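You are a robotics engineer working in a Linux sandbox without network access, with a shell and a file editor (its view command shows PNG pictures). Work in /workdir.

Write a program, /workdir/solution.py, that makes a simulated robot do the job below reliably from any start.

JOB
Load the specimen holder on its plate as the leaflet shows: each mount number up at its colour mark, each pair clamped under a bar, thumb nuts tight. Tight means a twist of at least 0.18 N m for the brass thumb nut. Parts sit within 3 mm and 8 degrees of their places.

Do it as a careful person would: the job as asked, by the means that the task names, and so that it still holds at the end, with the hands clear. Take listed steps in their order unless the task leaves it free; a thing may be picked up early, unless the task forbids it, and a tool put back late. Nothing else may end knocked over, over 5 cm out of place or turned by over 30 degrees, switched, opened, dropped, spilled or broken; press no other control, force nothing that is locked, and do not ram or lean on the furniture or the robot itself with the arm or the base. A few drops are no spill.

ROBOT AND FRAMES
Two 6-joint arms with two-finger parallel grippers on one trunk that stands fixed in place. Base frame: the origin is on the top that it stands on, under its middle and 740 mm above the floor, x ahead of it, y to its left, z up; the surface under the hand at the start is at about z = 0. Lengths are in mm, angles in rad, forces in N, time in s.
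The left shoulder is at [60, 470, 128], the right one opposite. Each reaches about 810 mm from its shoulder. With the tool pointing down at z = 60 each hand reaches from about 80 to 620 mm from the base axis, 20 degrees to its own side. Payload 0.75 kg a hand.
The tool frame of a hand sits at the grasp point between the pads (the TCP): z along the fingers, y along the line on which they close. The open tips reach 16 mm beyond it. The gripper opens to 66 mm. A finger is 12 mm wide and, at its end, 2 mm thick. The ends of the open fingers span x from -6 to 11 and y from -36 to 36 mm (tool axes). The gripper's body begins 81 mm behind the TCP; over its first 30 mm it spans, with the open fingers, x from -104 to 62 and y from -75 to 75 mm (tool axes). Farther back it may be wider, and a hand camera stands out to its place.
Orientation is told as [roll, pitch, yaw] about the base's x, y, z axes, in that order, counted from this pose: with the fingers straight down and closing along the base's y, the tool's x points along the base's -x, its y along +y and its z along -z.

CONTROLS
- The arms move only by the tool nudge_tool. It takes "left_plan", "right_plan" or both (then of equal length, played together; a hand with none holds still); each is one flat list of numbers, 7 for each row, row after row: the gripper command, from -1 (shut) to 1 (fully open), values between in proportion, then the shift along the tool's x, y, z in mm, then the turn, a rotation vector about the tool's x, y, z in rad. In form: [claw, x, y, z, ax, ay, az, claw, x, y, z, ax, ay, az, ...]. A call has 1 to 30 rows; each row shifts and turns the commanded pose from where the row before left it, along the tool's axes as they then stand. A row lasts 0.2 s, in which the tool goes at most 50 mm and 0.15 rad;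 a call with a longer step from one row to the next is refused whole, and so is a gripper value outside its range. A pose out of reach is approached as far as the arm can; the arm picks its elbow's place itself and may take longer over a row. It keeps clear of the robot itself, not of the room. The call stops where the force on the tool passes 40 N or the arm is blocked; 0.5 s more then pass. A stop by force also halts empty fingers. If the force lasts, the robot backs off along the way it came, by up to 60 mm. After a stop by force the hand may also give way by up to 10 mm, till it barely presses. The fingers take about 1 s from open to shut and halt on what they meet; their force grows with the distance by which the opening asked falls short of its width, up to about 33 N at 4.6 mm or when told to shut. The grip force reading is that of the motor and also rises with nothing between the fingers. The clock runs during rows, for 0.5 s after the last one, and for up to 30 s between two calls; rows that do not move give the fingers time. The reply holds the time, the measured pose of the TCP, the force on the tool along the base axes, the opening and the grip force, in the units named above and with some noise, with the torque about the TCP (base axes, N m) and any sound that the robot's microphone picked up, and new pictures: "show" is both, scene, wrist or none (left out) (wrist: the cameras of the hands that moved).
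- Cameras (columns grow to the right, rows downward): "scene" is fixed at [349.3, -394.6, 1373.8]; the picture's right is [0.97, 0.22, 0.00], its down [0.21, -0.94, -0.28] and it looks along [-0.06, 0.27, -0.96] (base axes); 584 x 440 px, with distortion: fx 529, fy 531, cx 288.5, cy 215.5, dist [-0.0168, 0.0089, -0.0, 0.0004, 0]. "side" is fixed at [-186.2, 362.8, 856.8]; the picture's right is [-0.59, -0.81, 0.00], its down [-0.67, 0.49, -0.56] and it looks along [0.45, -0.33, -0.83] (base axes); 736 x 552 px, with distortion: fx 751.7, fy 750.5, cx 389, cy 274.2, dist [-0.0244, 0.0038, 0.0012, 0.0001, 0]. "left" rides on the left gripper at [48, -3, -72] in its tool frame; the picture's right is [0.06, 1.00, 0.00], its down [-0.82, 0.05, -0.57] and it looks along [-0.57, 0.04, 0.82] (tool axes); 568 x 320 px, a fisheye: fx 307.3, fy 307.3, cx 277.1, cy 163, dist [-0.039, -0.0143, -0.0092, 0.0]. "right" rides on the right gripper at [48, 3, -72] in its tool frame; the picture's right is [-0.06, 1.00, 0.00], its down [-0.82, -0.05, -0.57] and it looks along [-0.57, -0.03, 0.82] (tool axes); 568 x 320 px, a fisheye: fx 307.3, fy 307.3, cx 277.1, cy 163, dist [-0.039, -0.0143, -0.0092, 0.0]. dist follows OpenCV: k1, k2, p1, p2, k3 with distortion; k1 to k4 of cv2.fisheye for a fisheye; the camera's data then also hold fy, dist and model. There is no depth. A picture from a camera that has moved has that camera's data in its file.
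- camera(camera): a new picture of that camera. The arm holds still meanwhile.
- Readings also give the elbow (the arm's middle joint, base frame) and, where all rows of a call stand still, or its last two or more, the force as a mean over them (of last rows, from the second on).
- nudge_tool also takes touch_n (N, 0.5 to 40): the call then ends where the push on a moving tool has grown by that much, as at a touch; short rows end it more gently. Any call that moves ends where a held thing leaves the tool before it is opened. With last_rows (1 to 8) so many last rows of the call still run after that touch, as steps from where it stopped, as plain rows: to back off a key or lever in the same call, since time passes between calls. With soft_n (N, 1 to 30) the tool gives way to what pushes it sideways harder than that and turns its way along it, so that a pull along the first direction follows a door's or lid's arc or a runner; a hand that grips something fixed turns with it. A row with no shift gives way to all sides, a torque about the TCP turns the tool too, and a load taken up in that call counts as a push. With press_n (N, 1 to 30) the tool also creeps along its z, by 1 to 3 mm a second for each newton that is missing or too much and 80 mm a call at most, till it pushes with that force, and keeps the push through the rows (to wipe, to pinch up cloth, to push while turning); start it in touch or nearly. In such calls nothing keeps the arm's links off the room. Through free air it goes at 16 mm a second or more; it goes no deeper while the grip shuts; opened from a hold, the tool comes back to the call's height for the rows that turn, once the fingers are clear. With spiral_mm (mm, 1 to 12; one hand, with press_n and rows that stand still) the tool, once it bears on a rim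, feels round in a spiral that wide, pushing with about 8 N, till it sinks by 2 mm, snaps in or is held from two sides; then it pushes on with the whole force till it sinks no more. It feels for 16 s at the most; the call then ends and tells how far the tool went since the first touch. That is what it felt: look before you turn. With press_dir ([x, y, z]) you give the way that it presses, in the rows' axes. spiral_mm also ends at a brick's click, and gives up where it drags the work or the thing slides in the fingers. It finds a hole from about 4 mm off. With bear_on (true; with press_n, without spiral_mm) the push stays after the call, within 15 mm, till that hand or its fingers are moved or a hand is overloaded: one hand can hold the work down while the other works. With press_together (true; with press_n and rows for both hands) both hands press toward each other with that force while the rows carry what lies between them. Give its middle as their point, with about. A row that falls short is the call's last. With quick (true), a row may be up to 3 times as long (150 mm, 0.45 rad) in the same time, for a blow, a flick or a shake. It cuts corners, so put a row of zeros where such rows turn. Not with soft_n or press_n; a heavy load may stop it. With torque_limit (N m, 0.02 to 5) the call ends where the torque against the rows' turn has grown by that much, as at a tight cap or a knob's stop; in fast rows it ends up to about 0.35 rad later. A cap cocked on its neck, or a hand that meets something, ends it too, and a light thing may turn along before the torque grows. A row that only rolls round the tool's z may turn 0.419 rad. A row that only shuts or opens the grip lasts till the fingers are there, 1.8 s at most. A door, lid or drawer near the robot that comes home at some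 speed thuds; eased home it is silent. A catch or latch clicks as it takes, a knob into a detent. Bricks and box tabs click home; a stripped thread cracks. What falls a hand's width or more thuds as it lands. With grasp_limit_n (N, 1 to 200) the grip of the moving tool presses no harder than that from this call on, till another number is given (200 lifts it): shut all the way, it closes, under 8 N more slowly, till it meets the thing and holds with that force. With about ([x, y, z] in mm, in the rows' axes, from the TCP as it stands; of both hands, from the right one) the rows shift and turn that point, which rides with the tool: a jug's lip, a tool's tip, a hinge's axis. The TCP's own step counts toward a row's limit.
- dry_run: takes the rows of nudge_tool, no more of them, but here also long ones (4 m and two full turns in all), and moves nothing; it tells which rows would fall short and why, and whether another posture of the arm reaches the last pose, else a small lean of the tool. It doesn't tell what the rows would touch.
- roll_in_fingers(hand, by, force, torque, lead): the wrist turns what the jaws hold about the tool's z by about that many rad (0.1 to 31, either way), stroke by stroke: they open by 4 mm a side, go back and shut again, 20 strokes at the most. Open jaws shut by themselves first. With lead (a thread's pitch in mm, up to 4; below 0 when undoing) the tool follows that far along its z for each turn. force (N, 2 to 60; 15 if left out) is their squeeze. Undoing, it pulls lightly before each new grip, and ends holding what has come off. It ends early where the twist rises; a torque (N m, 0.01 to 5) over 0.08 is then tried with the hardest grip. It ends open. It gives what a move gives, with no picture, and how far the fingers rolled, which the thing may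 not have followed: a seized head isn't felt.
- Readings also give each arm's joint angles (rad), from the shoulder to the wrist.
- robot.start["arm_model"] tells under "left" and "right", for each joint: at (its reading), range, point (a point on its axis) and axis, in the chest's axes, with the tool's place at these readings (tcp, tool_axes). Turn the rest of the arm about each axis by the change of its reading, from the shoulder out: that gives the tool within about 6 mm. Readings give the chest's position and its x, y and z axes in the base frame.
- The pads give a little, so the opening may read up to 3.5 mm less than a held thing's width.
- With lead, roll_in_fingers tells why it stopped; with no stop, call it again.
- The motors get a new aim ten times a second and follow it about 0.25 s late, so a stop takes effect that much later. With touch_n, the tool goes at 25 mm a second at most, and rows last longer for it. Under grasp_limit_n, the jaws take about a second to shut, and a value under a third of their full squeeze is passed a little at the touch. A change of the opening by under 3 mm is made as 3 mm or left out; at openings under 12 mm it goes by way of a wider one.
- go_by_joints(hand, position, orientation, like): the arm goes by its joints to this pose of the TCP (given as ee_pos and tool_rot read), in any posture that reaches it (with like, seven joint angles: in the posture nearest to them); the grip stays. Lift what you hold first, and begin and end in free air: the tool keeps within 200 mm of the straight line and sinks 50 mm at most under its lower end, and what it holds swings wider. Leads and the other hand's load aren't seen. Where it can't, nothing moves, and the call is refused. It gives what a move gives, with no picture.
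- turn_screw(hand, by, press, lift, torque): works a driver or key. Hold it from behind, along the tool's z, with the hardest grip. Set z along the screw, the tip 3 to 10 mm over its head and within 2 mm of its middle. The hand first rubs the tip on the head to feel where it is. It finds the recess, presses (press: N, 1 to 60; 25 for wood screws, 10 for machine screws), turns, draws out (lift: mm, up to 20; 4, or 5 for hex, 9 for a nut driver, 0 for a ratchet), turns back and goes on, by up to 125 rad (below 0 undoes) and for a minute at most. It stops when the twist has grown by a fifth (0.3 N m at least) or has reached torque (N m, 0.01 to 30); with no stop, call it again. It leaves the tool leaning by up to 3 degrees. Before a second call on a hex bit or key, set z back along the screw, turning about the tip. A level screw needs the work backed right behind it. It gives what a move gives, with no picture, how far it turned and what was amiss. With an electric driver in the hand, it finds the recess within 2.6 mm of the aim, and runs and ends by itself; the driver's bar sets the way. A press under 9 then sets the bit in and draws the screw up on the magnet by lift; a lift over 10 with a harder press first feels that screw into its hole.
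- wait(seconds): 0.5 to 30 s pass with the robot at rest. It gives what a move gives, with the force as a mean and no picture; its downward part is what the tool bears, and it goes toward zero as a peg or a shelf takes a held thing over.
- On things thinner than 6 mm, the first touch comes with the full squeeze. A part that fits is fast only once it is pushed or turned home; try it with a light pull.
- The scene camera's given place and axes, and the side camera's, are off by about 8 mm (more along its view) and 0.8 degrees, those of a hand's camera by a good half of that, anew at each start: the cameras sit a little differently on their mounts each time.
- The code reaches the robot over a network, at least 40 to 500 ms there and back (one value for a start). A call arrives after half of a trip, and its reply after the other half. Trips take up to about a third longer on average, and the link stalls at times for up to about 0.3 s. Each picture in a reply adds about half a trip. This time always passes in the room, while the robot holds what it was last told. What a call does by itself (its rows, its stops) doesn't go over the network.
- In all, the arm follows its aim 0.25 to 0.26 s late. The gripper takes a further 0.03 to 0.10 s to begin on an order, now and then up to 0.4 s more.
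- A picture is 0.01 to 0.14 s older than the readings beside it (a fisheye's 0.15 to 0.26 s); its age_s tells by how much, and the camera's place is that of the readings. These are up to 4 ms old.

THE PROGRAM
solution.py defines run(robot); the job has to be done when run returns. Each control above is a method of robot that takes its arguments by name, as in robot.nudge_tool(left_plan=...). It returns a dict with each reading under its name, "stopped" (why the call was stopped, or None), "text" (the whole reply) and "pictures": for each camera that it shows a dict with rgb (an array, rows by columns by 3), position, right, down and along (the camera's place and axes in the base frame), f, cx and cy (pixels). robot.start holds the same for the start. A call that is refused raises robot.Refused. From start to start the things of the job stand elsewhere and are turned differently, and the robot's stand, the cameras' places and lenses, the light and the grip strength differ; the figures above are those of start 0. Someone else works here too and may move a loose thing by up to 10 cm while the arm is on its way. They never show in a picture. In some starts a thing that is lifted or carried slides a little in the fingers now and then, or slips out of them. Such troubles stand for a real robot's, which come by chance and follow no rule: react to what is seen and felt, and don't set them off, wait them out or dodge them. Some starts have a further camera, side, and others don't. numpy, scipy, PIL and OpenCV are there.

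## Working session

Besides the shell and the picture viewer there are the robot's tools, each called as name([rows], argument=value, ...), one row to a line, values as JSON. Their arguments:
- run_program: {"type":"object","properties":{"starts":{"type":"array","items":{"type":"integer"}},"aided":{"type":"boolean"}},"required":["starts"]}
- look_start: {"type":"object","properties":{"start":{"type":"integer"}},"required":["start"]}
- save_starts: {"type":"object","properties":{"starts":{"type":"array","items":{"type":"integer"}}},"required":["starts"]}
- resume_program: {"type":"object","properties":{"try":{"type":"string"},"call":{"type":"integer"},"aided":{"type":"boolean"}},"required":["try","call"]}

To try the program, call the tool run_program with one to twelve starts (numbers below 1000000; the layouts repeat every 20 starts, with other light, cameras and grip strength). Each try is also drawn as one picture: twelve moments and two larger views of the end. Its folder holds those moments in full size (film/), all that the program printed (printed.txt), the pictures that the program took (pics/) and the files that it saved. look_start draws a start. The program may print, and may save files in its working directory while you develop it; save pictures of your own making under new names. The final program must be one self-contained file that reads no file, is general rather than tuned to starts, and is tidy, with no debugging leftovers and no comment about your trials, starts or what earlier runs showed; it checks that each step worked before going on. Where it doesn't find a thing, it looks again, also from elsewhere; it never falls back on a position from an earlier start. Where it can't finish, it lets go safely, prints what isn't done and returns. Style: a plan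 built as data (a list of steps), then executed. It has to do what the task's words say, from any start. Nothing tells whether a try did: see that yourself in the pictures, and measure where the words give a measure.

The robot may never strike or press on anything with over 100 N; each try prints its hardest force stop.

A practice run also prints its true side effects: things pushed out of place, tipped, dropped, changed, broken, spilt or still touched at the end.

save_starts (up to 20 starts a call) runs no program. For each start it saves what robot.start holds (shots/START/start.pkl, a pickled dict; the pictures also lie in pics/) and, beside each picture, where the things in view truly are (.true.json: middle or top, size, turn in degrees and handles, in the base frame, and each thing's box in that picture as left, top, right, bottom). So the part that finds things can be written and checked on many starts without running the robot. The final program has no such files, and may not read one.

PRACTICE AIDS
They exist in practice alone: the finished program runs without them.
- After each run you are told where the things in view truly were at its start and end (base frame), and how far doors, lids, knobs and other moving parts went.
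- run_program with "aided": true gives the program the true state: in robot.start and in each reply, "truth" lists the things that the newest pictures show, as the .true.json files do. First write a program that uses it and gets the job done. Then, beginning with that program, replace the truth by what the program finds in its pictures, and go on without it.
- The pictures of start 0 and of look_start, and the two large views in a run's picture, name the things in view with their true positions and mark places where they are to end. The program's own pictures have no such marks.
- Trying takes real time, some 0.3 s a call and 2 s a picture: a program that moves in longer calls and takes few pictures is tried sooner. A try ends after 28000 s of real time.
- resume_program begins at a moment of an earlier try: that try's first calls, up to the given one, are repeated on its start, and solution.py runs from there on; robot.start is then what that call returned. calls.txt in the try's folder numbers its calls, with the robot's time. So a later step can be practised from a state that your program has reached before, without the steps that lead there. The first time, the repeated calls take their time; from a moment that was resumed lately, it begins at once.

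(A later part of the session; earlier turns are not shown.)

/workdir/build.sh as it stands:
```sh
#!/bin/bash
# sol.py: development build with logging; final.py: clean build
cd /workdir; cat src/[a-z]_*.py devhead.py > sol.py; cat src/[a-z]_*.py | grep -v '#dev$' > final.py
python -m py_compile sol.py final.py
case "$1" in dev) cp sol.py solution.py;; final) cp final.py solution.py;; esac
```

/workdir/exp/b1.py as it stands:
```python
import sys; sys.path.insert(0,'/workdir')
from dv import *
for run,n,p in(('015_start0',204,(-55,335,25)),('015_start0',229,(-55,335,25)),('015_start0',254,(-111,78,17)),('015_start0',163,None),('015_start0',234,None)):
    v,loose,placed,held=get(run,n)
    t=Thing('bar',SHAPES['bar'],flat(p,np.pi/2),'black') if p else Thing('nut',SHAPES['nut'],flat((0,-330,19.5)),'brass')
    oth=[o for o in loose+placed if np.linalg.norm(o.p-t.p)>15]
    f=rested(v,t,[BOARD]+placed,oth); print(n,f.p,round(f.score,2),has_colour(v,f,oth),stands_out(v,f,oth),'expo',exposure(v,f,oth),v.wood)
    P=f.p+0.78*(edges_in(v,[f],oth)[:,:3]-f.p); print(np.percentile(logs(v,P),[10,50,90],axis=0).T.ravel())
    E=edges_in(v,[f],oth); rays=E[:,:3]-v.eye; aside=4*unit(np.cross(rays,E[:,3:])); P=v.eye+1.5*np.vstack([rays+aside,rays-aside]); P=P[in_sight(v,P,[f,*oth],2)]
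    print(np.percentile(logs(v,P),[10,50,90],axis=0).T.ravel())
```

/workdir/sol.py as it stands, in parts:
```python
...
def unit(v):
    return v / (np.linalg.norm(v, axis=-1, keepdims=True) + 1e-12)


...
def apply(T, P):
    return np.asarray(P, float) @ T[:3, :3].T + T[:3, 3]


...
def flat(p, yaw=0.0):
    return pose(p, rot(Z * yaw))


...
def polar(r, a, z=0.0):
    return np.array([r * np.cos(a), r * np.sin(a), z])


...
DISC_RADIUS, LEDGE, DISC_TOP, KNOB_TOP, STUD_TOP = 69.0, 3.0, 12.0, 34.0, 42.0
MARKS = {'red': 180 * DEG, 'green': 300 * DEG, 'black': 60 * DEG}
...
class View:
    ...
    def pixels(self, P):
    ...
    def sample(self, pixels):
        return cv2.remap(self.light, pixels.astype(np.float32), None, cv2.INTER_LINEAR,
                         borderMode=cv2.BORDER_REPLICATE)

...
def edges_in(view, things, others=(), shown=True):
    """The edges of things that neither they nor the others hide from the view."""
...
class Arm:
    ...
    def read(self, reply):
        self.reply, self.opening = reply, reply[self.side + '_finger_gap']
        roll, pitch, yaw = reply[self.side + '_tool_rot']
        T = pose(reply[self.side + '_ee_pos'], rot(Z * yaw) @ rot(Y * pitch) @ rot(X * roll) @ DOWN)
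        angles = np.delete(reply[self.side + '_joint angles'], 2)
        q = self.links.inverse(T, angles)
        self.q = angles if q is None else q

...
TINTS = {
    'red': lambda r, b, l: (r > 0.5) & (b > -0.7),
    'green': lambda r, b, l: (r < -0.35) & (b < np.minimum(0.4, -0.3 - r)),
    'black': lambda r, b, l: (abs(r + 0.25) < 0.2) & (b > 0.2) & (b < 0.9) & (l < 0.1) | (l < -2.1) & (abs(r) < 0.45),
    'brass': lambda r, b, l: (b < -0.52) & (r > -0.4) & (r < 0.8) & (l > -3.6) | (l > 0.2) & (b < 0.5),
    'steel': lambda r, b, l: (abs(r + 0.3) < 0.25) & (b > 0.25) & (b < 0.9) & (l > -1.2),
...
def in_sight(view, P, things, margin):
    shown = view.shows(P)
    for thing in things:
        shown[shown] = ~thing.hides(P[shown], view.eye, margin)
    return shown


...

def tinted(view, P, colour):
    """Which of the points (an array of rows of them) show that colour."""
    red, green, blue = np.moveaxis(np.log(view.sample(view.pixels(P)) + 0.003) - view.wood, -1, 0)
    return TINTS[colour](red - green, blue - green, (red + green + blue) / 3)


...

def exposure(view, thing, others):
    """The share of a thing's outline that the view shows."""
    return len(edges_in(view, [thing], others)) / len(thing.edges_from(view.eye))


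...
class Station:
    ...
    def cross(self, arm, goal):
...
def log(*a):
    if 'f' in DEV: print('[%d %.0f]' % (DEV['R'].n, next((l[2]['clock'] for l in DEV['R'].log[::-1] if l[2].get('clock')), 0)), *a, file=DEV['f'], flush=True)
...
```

```bash
cd /workdir && cat u12.py u9.py; python - <<'E'
s=open('/workdir/src/d_parts.py').read()
a=s.index("def tinted("); b=s.index("def exposure(")
new='''def shades(view, P):
    """The colours at points, in the terms of TINTS."""
    red, green, blue = np.moveaxis(np.log(view.sample(view.pixels(P)) + 0.003) - view.wood, -1, 0)
    return np.array([red - green, blue - green, (red + green + blue) / 3])


def tinted(view, P, colour):
    """Which of the points (an array of rows of them) show that colour."""
    return TINTS[colour](*shades(view, P))


def inside(view, thing, others):
    """A row of points that show a thing, from just inside its edges."""
    return (thing.p + 0.78 * (edges_in(view, [thing], others)[:, :3] - thing.p))[None]


def has_colour(view, thing, others):
    """Whether a thing shows its colour and, if it is the disc, its marks where they belong."""
    if thing.kind == 'disc':
        patch = np.array(list(itertools.product((-3, 0, 3), (-7, 0, 7), (DISC_TOP,))))
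        shares = []
        for colour in ('red', 'green'):
            P = apply(thing.T @ flat(polar(60, MARKS[colour]), MARKS[colour]), patch)
            P = P[in_sight(view, P, others, 1) & in_sight(view, P, [thing], -0.3)]
            if len(P) > 3:
                shares.append(tinted(view, P[None], colour).mean())
        return bool(shares) and np.mean(shares) > 0.5
    P = inside(view, thing, others)
    return P.size > 0 and tinted(view, P, thing.colour).mean() > 0.45


def stands_out(view, thing, others):
    """Whether a thing's colour ends at its outline."""
    E = edges_in(view, [thing], others)
    rays = E[:, :3] - view.eye
    aside = 4 * unit(np.cross(rays, E[:, 3:]))
    P = view.eye + 1.5 * np.vstack([rays + aside, rays - aside])
    P = P[in_sight(view, P, [thing, *others], 2)]
    if len(P) == 0:
        return True
    own = np.median(shades(view, inside(view, thing, others))[:, 0], axis=1)
    return np.all(np.abs(shades(view, P[None])[:, 0].T - own) < (0.22, 0.35, 0.9), axis=1).mean() < 0.3


'''
open('/workdir/src/d_parts.py','w').write(s[:a]+new+s[b:])
E
cp sol.py bak/sol_015.py; (time python u12.py 60) 2>&1 | tail -25
```

```text
from u9 import *
import sys
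def crop(v,p,txt,th=None,r=32):
    d=np.linalg.norm(p-v.eye); u=v.pixels(p); s=100/(r*307/d)
    im=cv2.warpAffine(v.rgb[...,::-1],np.array([[s,0,100-s*u[0]],[0,s,100-s*u[1]]]),(200,200),flags=cv2.INTER_CUBIC); cv2.putText(im,txt,(2,12),0,.4,(0,255,255))
    if th is not None:
        for w in (v.pixels(edges_in(v,[th])[:,:3])-u)*s+100: cv2.circle(im,(int(w[0]),int(w[1])),1,(255,255,0),-1)
    return im
if __name__=='__main__':
  VS=pickle.load(open('VS.pkl','rb')); bad=[]; st={}; t0=time.time()
  for v in VS[:156:int(sys.argv[1])]:
    v.wood=wood_colour(v,v.things)
    if v.wood is None: continue
    found=[t for t in v.things if t.kind=='disc' and exposure(v,t,[])<.8]; pre=list(found)
    for t in pre: t.got=1
    for kind,col in STOCK:
        if kind=='disc' and pre: continue
        for u in blobs(v,kind,col,[LEAFLET]+found):
            if any(f.hides(v.onto(u,0)[None],v.eye,0)[0] for f in found): continue
            th=recognise(v,kind,col,u,[BOARD],found)
            if th: found.append(th)
    for th in found:
        if th in pre: continue
        c=[t for t in v.things if t.kind==th.kind and t.colour in('',th.colour) and np.linalg.norm(t.p-th.p)<15]
        if not c: bad.append(crop(v,th.p,f'FP {th.kind} {th.colour} {th.score:.2f} {v.s}/{v.n}',th)); continue
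        t=c[0]; t.got=1; e=np.r_[th.p-t.p,tilt_of(th.T)/DEG-t.tilt,th.score]; st.setdefault(th.kind+('T' if t.tilt else ''),[]).append(e)
        if np.linalg.norm(e[:3])>5 or abs(e[3])>12: bad.append(crop(v,th.p,f'{e[:4].round()} {th.score:.2f}',th,th.shape.radius*1.5))
    for t in v.things:
        if not hasattr(t,'got') and exposure(v,t,[])>.85 and np.hypot(*(t.p-v.eye)[:2])<1.1*(v.eye[2]-26): bad.append(crop(v,t.p,f'MISS {t.kind} {v.s}/{v.n}',None,t.shape.radius*1.5))
    v.__dict__.pop('edge_maps',None)
  for k,e in st.items(): print(k,len(e),np.median(e,0),np.std(e,0),np.percentile(np.array(e)[:,4],[0,10,25]))
  print(len(bad),time.time()-t0)
  if bad: montage(bad[:32],8,'v/m.png')
from u1 import *

def truth_things(T):
    dy=[t for t in T if 'plate' in t['name']][0]['centre'][1] if any('plate' in t['name'] for t in T) else None
    return T
VS=[]
def tt(T,y0):
    out=[]
    for t in T:
        k=[k for k in('mount clamp bar','section mount','nut','disc') if k in t['name']]
        if not k: continue
        k={'mount clamp bar':'bar','section mount':'mount'}.get(k[0],k[0]); p=np.array(t['centre'],float)-(320,y0,0)
        if k=='disc': p[2]=t['foot_top_z'][0]
        if k=='nut': p[2]=np.mean(t['foot_top_z'])
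        th=Thing(k,SHAPES[k],flat(p,(t['yaw']+(90 if k=='disc' else 0))*DEG),t['name'].split()[0] if k=='mount' else ''); th.tilt=t['tilt']; out.append(th)
    return out
if __name__=='__main__':
  for (s,h),(a,V) in pickle.load(open("A.pkl","rb")).items():
    for v in V: v.things=tt(v.truth,65 if s==16 else -35); v.s=s; VS.append(v)
  class R: pass
  for i in range(20):
    s=pickle.load(open(f'shots/{i}/start.pkl','rb')); r=R(); r.start=s; r.camera=lambda camera:s; y0={1:65,16:65,13:15}.get(i,-35)
    for h in SIDES:
        a=Arm(r,h); a.base=a.rough_base=inv(flat((320,y0,0))); a.sight_fingers(); v=a.picture(); m=search_hand_camera(v,[BOARD],False); v.__dict__.pop('edge_maps')
        if m.share>.75 and m.hits>100:
            v.things=tt(json.load(open(f'shots/{i}/pics/000_{h}.true.json'))['things'],y0); v.s=i; v.n=0; VS.append(v)
        else: print(i,h,m.hits,end='; ')
  pickle.dump(VS,open('VS.pkl','wb')); print(len(VS))
mount 2 [ 0.05 -0.5  -0.02  0.    0.91] [0.08 0.16 0.   0.   0.02] [0.89 0.9  0.9 ]
disc 1 [-0.49  0.16  0.43  0.02  0.85] [0. 0. 0. 0. 0.] [0.85 0.85 0.85]
bar 2 [-0.36  1.12 -0.    0.    0.8 ] [0.25 0.02 0.02 0.   0.05] [0.74 0.76 0.77]
1 8.487255573272705

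real	0m10.514s
user	0m8.698s
sys	0m0.648s
```

```bash
cd /workdir && grep -n "def shades" src/d_parts.py; echo OLD; python u12.py 2 2>&1 | tail -8; ./build.sh; echo NEW; python u12.py 2 2>&1 | tail -8; python exp/b1.py | grep expo
```

```text
33:def shades(view, P):
OLD
mount 69 [-0.06  0.08 -0.02  0.    0.92] [0.36 0.5  0.02 0.   0.03] [0.84 0.86 0.9 ]
disc 7 [-0.39  0.3   0.45  0.02  0.84] [0.17 0.18 0.08 0.   0.05] [0.79 0.79 0.8 ]
bar 46 [-0.25  0.2   0.01  0.    0.81] [0.67 1.12 1.17 0.   0.08] [0.68 0.71 0.76]
nut 24 [-0.12  0.    0.01  0.    0.8 ] [0.38 0.29 0.03 0.   0.04] [0.75 0.76 0.78]
nutT 5 [-0.16 -0.71  0.17 -3.06  0.7 ] [ 0.76  1.16  1.1  19.86  0.07] [0.57 0.58 0.6 ]
mountT 7 [-0.21  0.07  0.32  0.39  0.81] [1.11 0.26 0.27 3.71 0.08] [0.6  0.67 0.75]
15 186.04223108291626
NEW
mount 69 [-0.06  0.08 -0.02  0.    0.92] [0.36 0.5  0.02 0.   0.03] [0.84 0.86 0.9 ]
disc 7 [-0.39  0.3   0.45  0.02  0.84] [0.17 0.18 0.08 0.   0.05] [0.79 0.79 0.8 ]
bar 47 [-0.27  0.19  0.01  0.    0.81] [0.66 1.11 1.15 0.   0.08] [0.67 0.71 0.75]
nut 25 [-0.13 -0.    0.01  0.    0.8 ] [0.38 0.32 0.03 0.   0.04] [0.75 0.76 0.78]
nutT 5 [-0.16 -0.71  0.17 -3.06  0.7 ] [ 0.76  1.16  1.1  19.86  0.07] [0.57 0.58 0.6 ]
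mountT 7 [-0.21  0.07  0.32  0.39  0.81] [1.11 0.26 0.27 3.71 0.08] [0.6  0.67 0.75]
16 181.7839159965515
204 [-55.34 335.31  25.12] 0.74 True True expo 1.0 [-1.01 -1.45 -2.11]
229 [-55.46 334.82  25.07] 0.57 True True expo 1.0 [-1.2 -1.6 -2.2]
254 [-111.01   77.8    16.99] 0.61 True True expo 0.8674698795180723 [-0.87 -1.28 -1.9 ]
163 [   0.43 -329.99   19.48] 0.86 True True expo 1.0 [-0.83 -1.19 -1.89]
234 [  -0.42 -330.02   19.53] 0.83 True True expo 1.0 [-0.78 -1.11 -1.86]
```

View /workdir/v/m.png

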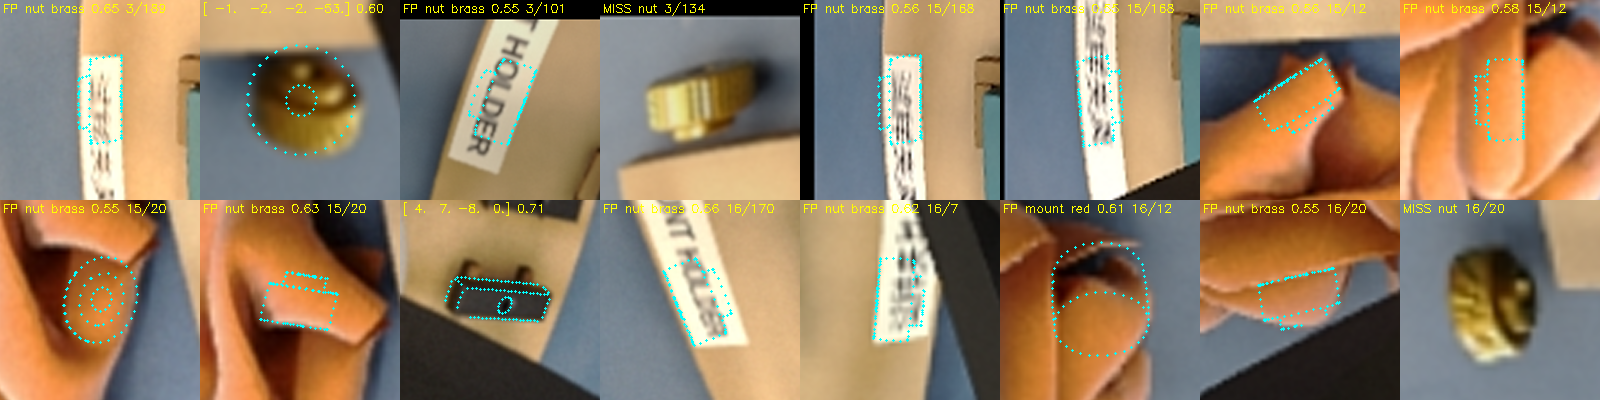

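```bash
cd /workdir && wc -l src/*.py && cat build.sh && cat devhead.py && cat rec.py && cat src/a_geom.py
```

```text
  302 src/a_geom.py
  172 src/b_view.py
  292 src/c_arm.py
  195 src/d_parts.py
  203 src/e_station.py
  354 src/f_job.py
 1518 total
#!/bin/bash
# sol.py: development build with logging; final.py: clean build
cd /workdir; cat src/[a-z]_*.py devhead.py > sol.py; cat src/[a-z]_*.py | grep -v '#dev$' > final.py
python -m py_compile sol.py final.py
case "$1" in dev) cp sol.py solution.py;; final) cp final.py solution.py;; esac


# ================================================================ development harness
import os, sys, pickle, time, traceback
sys.path.insert(0, '/workdir')
from rec import Recorder
np.set_printoptions(precision=2, suppress=True, linewidth=250)
DEV = {}
def log(*a):
    if 'f' in DEV: print('[%d %.0f]' % (DEV['R'].n, next((l[2]['clock'] for l in DEV['R'].log[::-1] if l[2].get('clock')), 0)), *a, file=DEV['f'], flush=True)
def truth(part):
    R = DEV.get('R'); T = R and R.truth
    if not T: return ''
    y0 = {1: 65, 16: 65, 13: 15}.get(int(os.getcwd().split('start')[-1].split('_')[0]) % 20, -35)
    key = {'mount': part.colour + ' bolt', 'bar': 'clamp bar'}.get(part.kind, part.kind)
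    c = [(np.array(t['centre']) - (320, y0, 0), t['yaw'], t['tilt']) for t in T if key in t['name']]
    return ('true', *min(c, key=lambda t: np.linalg.norm(t[0][:2] - part.p[:2]))) if c else 'no truth'
def true_gap(part, tool):
    t = truth(part)
    return ('true-hold', (t[1] - part.p) @ tool[:3, :3], t[3]) if isinstance(t, tuple) else ''
np.set_printoptions(legacy='1.25')
real_look = Station.look
def dev_look(self, arm):
    view = real_look(self, arm)
    if 'f' in DEV:
        copy = lambda ts: [(t.kind, t.colour, t.T.copy(), t.score) for t in ts if t]
        DEV.setdefault('looks', {})[DEV['R'].n] = dict(side=arm.side, T=view.T, tool=arm.tool, q=arm.q, opening=arm.opening, wood=view.wood,
            loose=copy(self.loose), placed=copy(self.placed), held=copy([self.held]), sighted=arm.sightings[-1][1] if arm.sightings else None)
    return view
Station.look = dev_look
real_run = run
def run(robot):
    DEV['R'] = R = Recorder(robot); DEV['f'] = open('out.txt', 'w')
    try: real_run(R)
    except Exception:
        log(traceback.format_exc()); print(traceback.format_exc()[-400:])
    finally: R.save(); pickle.dump(DEV.get('looks'), open('looks.pkl', 'wb')); log('END cpu', round(time.process_time()))
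"""Development: records or replays a robot."""
import pickle, time, os, numpy as np, cv2
class Recorder:
    def __init__(s,robot):
        s._r=robot; s.start=robot.start; s.Refused=robot.Refused; s.log=[('start',{},robot.start)]; s.truth=robot.start.get('truth'); s.n=0
    def __getattr__(s,name):
        f=getattr(s._r,name)
        def call(**k):
            try: r=f(**k)
            except s.Refused as e:
                print('REFUSED',name,e); s.log.append((name,k,{'refused':str(e)})); raise
            s.n+=1
            c=dict(r); c['pictures']={a:{x:y for x,y in p.items() if x!='rgb'} for a,p in r.get('pictures',{}).items()}; c['n']=s.n
            s.log.append((name,k,c))
            if r.get('truth'): s.truth=r['truth']
            if r.get('stopped') or 'out of reach' in r.get('text',''): print(f'  [{s.n}] {name} stopped:',r.get('stopped'),[x for x in r if 'reach' in x])
            return r
        return call
    def save(s): pickle.dump(s.log,open('log.pkl','wb'))
class Refused(Exception): pass
class End(BaseException): pass
import glob, functools
@functools.cache
def files(run):
    log=pickle.load(open(run+'/log.pkl','rb'))
    F=sorted((f for f in glob.glob(run+'/pics/*.png') if '/000_' not in f),key=lambda f:int(os.path.basename(f).split('_')[0]))
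    return dict(zip([r['n'] for n,k,r in log[1:] if r.get('pictures')],F))
def fill(run,r):
    for a,p in r.get('pictures',{}).items():
        if 'rgb' not in p: p['rgb']=cv2.imread(files(run)[r['n']])[...,::-1].copy()
    return r
class Replay:
    Refused=Refused
    def __init__(s,run):
        s.run=run; s.log=pickle.load(open(run+'/log.pkl','rb')); s.start=s.log[0][2]; s.i=0; s.n=0; s.truth=s.start.get('truth')
    def __getattr__(s,name):
        def call(**k):
            # pictures are matched in order; moves take the recorded readings up to the next picture
            if s.i+1>=len(s.log): raise End()
            n,kk,r=s.log[s.i+1]
            if name=='camera':
                while n!='camera':
                    s.i+=1
                    if s.i+1>=len(s.log): raise End()
                    n,kk,r=s.log[s.i+1]
                if kk!=k: print('replay diverges',s.i,kk,k); raise End()
            elif n=='camera':
                j=s.i
                while s.log[j][0]=='camera': j-=1
                return s.log[j][2]
            s.i+=1; s.n=r.get('n',s.n)
            if 'refused' in r: raise Refused(r['refused'])
            if r.get('truth'): s.truth=r['truth']
            return fill(s.run,{**r,'pictures':{a:dict(p) for a,p in r.get('pictures',{}).items()}})
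        return call
    def save(s): pass
import itertools
from dataclasses import dataclass, field
from functools import cache, cached_property

import cv2
import numpy as np

cv2.setNumThreads(1)


# ---------------------------------------------------------------- poses

X, Y, Z = np.eye(3)
DEG = np.pi / 180


def unit(v):
    return v / (np.linalg.norm(v, axis=-1, keepdims=True) + 1e-12)


def rot(w):
    """Rotation matrix of a rotation vector."""
    return cv2.Rodrigues(np.asarray(w, float))[0]


def rotvec(R):
    """Rotation vector of a rotation matrix."""
    w = np.array([R[2, 1] - R[1, 2], R[0, 2] - R[2, 0], R[1, 0] - R[0, 1]]) / 2
    sin, cos = np.linalg.norm(w), (np.trace(R) - 1) / 2
    if sin < 1e-4 and cos < 0:
        return cv2.Rodrigues(np.ascontiguousarray(R))[0].ravel()
    return w * (np.arctan2(sin, cos) / sin if sin > 1e-12 else 1.0)


def pose(p=(0, 0, 0), R=np.eye(3)):
    T = np.eye(4)
    T[:3, :3], T[:3, 3] = R, p
    return T


def from_axes(p, axes):
    """Pose from three axes that are given with few digits."""
    u, _, vt = np.linalg.svd(np.array(axes, float).T)
    return pose(p, u @ vt)


def inv(T):
    return pose(-T[:3, :3].T @ T[:3, 3], T[:3, :3].T)


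def apply(T, P):
    return np.asarray(P, float) @ T[:3, :3].T + T[:3, 3]


def shifted(T, d):
    return pose(T[:3, 3] + d, T[:3, :3])


def nudged(T, x):
    """T shifted by x[:3] and turned about its own origin by x[3:], in the outer axes."""
    return pose(T[:3, 3] + x[:3], rot(x[3:]) @ T[:3, :3])


def gap(A, B):
    """The x for which nudged(B, x) is A."""
    return np.r_[A[:3, 3] - B[:3, 3], rotvec(A[:3, :3] @ B[:3, :3].T)]


def flat(p, yaw=0.0):
    return pose(p, rot(Z * yaw))


def yaw_of(T):
    return np.arctan2(T[1, 0], T[0, 0])


def tilt_of(T):
    return np.arccos(np.clip(T[2, 2], -1, 1))


def wrap(a, period=2 * np.pi):
    return (a + period / 2) % period - period / 2


def polar(r, a, z=0.0):
    return np.array([r * np.cos(a), r * np.sin(a), z])


DOWN = np.diag([-1.0, 1.0, -1.0])


def hand_pose(p, yaw=0.0, lean=0.0):
    """Tool pose with the fingers down, leaning by `lean` about the line on which they close."""
    return pose(p, rot(Z * yaw) @ rot(Y * lean) @ DOWN)


def spread(shift, turn, axes=np.eye(3)):
    """Information matrix of a pose from its standard deviations (mm, degrees) along given axes."""
    L = np.zeros((6, 6))
    L[:3, :3] = axes @ np.diag(1 / np.square(np.ones(3) * shift)) @ axes.T
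    L[3:, 3:] = axes @ np.diag(1 / np.square(np.ones(3) * turn * DEG)) @ axes.T
    return L


# ---------------------------------------------------------------- shapes

@dataclass
class Solid:
    """An upright box or cylinder in its part's frame, with round holes (x, y, radius)."""
    centre: np.ndarray
    half: np.ndarray
    round: bool
    holes: tuple = ()

    def distance(self, P):
        d = np.abs(P - self.centre)
        if self.round:
            d = np.c_[np.hypot(d[:, 0], d[:, 1]) - self.half[0], d[:, 2] - self.half[2]]
        else:
            d = d - self.half
        return np.linalg.norm(np.maximum(d, 0), axis=1) + np.minimum(d.max(1), 0)

    def points(self):
        """A grid of points that fills it."""
        P = np.array(list(itertools.product(*(np.linspace(-h, h, int(h / 3.5) + 2) for h in self.half))))
        if self.round:
            P[:, :2] *= np.minimum(1, self.half[0] / (np.hypot(P[:, :1], P[:, 1:2]) + 1e-9))
        return P + self.centre

    def hides(self, P, eye, margin):
        """Which of the points the solid, grown by margin, hides from the eye."""
        o, d, half = P - self.centre, eye - P + 1e-9, self.half + margin
        a, b = (-half - o) / d, (half - o) / d
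        t0, t1 = np.maximum(np.minimum(a, b).max(1), 0), np.minimum(np.maximum(a, b).min(1), 1)
        if self.round:
            dd, od = (d[:, :2] ** 2).sum(1), (o[:, :2] * d[:, :2]).sum(1)
            root = np.sqrt(np.maximum(od ** 2 - dd * ((o[:, :2] ** 2).sum(1) - half[0] ** 2), 0))
            t0, t1 = np.maximum(t0, (-od - root) / dd), np.minimum(t1, (-od + root) / dd)
        hidden = t1 > t0
        for x, y, r in self.holes:
            ends = [np.hypot(*(P[:, :2] + t[:, None] * d[:, :2] - (x, y)).T) for t in (t0, t1)]
            hidden &= np.maximum(*ends) > r - margin
        return hidden


def cylinder(r, z0, z1, at=(0, 0), holes=()):
    return Solid(np.array([at[0], at[1], (z0 + z1) / 2]), np.array([r, r, (z1 - z0) / 2]), True, holes)


def box(hx, hy, z0, z1, at=(0, 0), holes=()):
    return Solid(np.array([at[0], at[1], (z0 + z1) / 2]), np.array([hx, hy, (z1 - z0) / 2]), False, holes)


def ring(r, z, at=(0, 0), n=32):
    """Edge samples are rows of a point and its tangent."""
    a = (np.arange(n) + 0.5) * 2 * np.pi / n
    return np.c_[at[0] + r * np.cos(a), at[1] + r * np.sin(a), z + 0 * a, -np.sin(a), np.cos(a), 0 * a]


def line(a, b, step):
    a, b = np.array(a, float), np.array(b, float)
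    n = max(2, round(np.linalg.norm(b - a) / step))
    t = (np.arange(n)[:, None] + 1) / (n + 1)
    return np.c_[a + t * (b - a), np.tile(unit(b - a), (n, 1))]


CORNERS = np.array([(-1, -1), (1, -1), (1, 1), (-1, 1)])


def frame(hx, hy, z, step, at=(0, 0)):
    c = np.c_[CORNERS * (hx, hy) + at, np.full(4, z)]
    return np.vstack([line(c[i - 1], c[i], step) for i in range(4)])


def moved(T, edges):
    return np.c_[apply(T, edges[:, :3]), edges[:, 3:] @ T[:3, :3].T]


@dataclass
class Shape:
    solids: list
    edges: np.ndarray = field(default_factory=lambda: np.zeros((0, 6)))
    outlined: list = field(default_factory=list)

    @cached_property
    def points(self):
        return np.vstack([s.points() for s in self.solids])

    @cached_property
    def radius(self):
        return max(np.linalg.norm(s.centre) + np.hypot(s.half[0], s.half[2] if s.round else np.hypot(*s.half[1:]))
                   for s in self.solids)

    def edges_from(self, eye):
        """The edges that the eye sees, with the outlines of the round sides."""
        E = [self.edges]
        for s in self.outlined:
            dx, dy = (eye - s.centre)[:2]
            if np.hypot(dx, dy) > 1.5 * s.half[0]:
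                for side in (-1, 1):
                    p = s.centre + polar(s.half[0], np.arctan2(dy, dx) + side * np.arccos(s.half[0] / np.hypot(dx, dy)))
                    E.append(line(p - Z * s.half[2], p + Z * s.half[2], 3))
        E = np.vstack(E)
        return E[~self.hides(E[:, :3], eye, -0.3)]

    def hides(self, P, eye, margin):
        return np.any([s.hides(P, eye, margin) for s in self.solids], axis=0)

    def distance(self, P):
        return np.min([s.distance(P) for s in self.solids], axis=0)


# The work's frame has its origin on the bench under the middle of the loading plate, x away from the robot.
BOARD_TOP, RACK_TOP, PLATE_TOP, PIN_TOP = 12.0, 20.0, 24.0, 40.0
BOARD_MIDDLE, BOARD_HALF, PLATE_HALF = (-10.0, 0.0), (130.0, 400.0), 80.0
PINS = [polar(58, a * DEG) for a in (0, 120)]

# Heights on the disc count from its underside.
DISC_RADIUS, LEDGE, DISC_TOP, KNOB_TOP, STUD_TOP = 69.0, 3.0, 12.0, 34.0, 42.0
MARKS = {'red': 180 * DEG, 'green': 300 * DEG, 'black': 60 * DEG}
POCKETS = {c: [polar(45, a + s * 30 * DEG) for s in (-1, 1)] for c, a in MARKS.items()}
STUDS = {c: polar(39, a) for c, a in MARKS.items()}


def board_shape():
    pins = [cylinder(4, PLATE_TOP, PIN_TOP - 3, p) for p in PINS]
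    solids = [box(*BOARD_HALF, 0, BOARD_TOP, BOARD_MIDDLE), box(PLATE_HALF, PLATE_HALF, BOARD_TOP, PLATE_TOP)]
    rim = frame(*np.subtract(BOARD_HALF, 0.4), BOARD_TOP, 7, BOARD_MIDDLE)
    by_leaflet = (rim[:, 0] > 0) & (np.abs(rim[:, 1]) < 220)  # too like the leaflet's own edge
    edges = [rim[~by_leaflet], frame(PLATE_HALF - 0.45, PLATE_HALF - 0.45, PLATE_TOP, 4)]
    return Shape(solids + pins, np.vstack(edges), pins)


def disc_shape():
    pockets = [p for pair in POCKETS.values() for p in pair]
    holes = tuple((p[0], p[1], 16.0) for p in pockets)
    knob = cylinder(12, DISC_TOP, KNOB_TOP)
    studs = [cylinder(3, DISC_TOP, STUD_TOP - 1, p) for p in STUDS.values()]
    edges = [ring(DISC_RADIUS + 0.2, DISC_TOP, n=120), ring(12, KNOB_TOP)]
    edges += [ring(16.7, DISC_TOP, p, 20) for p in pockets] + [ring(12, LEDGE, p, 20) for p in pockets]
    edges += [ring(5.2, DISC_TOP, p, 8) for p in PINS]
    edges += [moved(flat(polar(60, a), a), frame(6, 11, DISC_TOP, 2.5)) for a in MARKS.values()]
    return Shape([cylinder(DISC_RADIUS, 0, DISC_TOP, holes=holes), knob] + studs, np.vstack(edges), [knob] + studs)


def mount_shape():
    body = cylinder(15, -11, 11)
    return Shape([body], np.vstack([ring(14.75, 11), ring(14.9, -11)]), [body])


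def nut_shape():
    head, collar = cylinder(12.9, -3.5, 7.5), cylinder(7.7, -7.5, -3.5)
    rings = [ring(12.65, 7.35), ring(12.8, -3.5), ring(3.55, 7.5, n=16), ring(7.7, -7.5, n=16), ring(3.5, -7.5, n=12)]
    return Shape([head, collar], np.vstack(rings), [head, collar])


def bar_shape():
    posts = [line((*c, -5), (*c, 5), 3) for c in CORNERS * (33, 8)]
    faces = [e for z in (-5, 5) for e in (frame(33, 7.8, z, 3), ring(4.55, z, n=14))]
    return Shape([box(33, 8, -5, 5)], np.vstack(faces + posts))


@dataclass(eq=False)
class Thing:
    kind: str
    shape: Shape
    T: np.ndarray
    colour: str = ''
    score: float = 0.0

    @property
    def p(self):
        return self.T[:3, 3]

    @property
    def points(self):
        return apply(self.T, self.shape.points)

    def at(self, T):
        return Thing(self.kind, self.shape, T, self.colour)

    def distance(self, P):
        return self.shape.distance(apply(inv(self.T), P))

    def top_under(self, P):
        """The height of an upright thing's top under or over each point; 0 beside it."""
        Q, top = apply(inv(self.T), P), np.zeros(len(P))
        for s in self.shape.solids:
            Q[:, 2] = s.centre[2]
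            top = np.maximum(top, (s.distance(Q) <= 0) * (self.p[2] + s.centre[2] + s.half[2]))
        return top

    def hides(self, P, eye, margin):
        back = inv(self.T)
        return self.shape.hides(apply(back, P), apply(back, eye), margin)

    def edges_from(self, eye):
        return moved(self.T, self.shape.edges_from(apply(inv(self.T), eye)))


SHAPES = {'disc': disc_shape(), 'mount': mount_shape(), 'nut': nut_shape(), 'bar': bar_shape()}
BOARD = Thing('board', board_shape(), np.eye(4))
```

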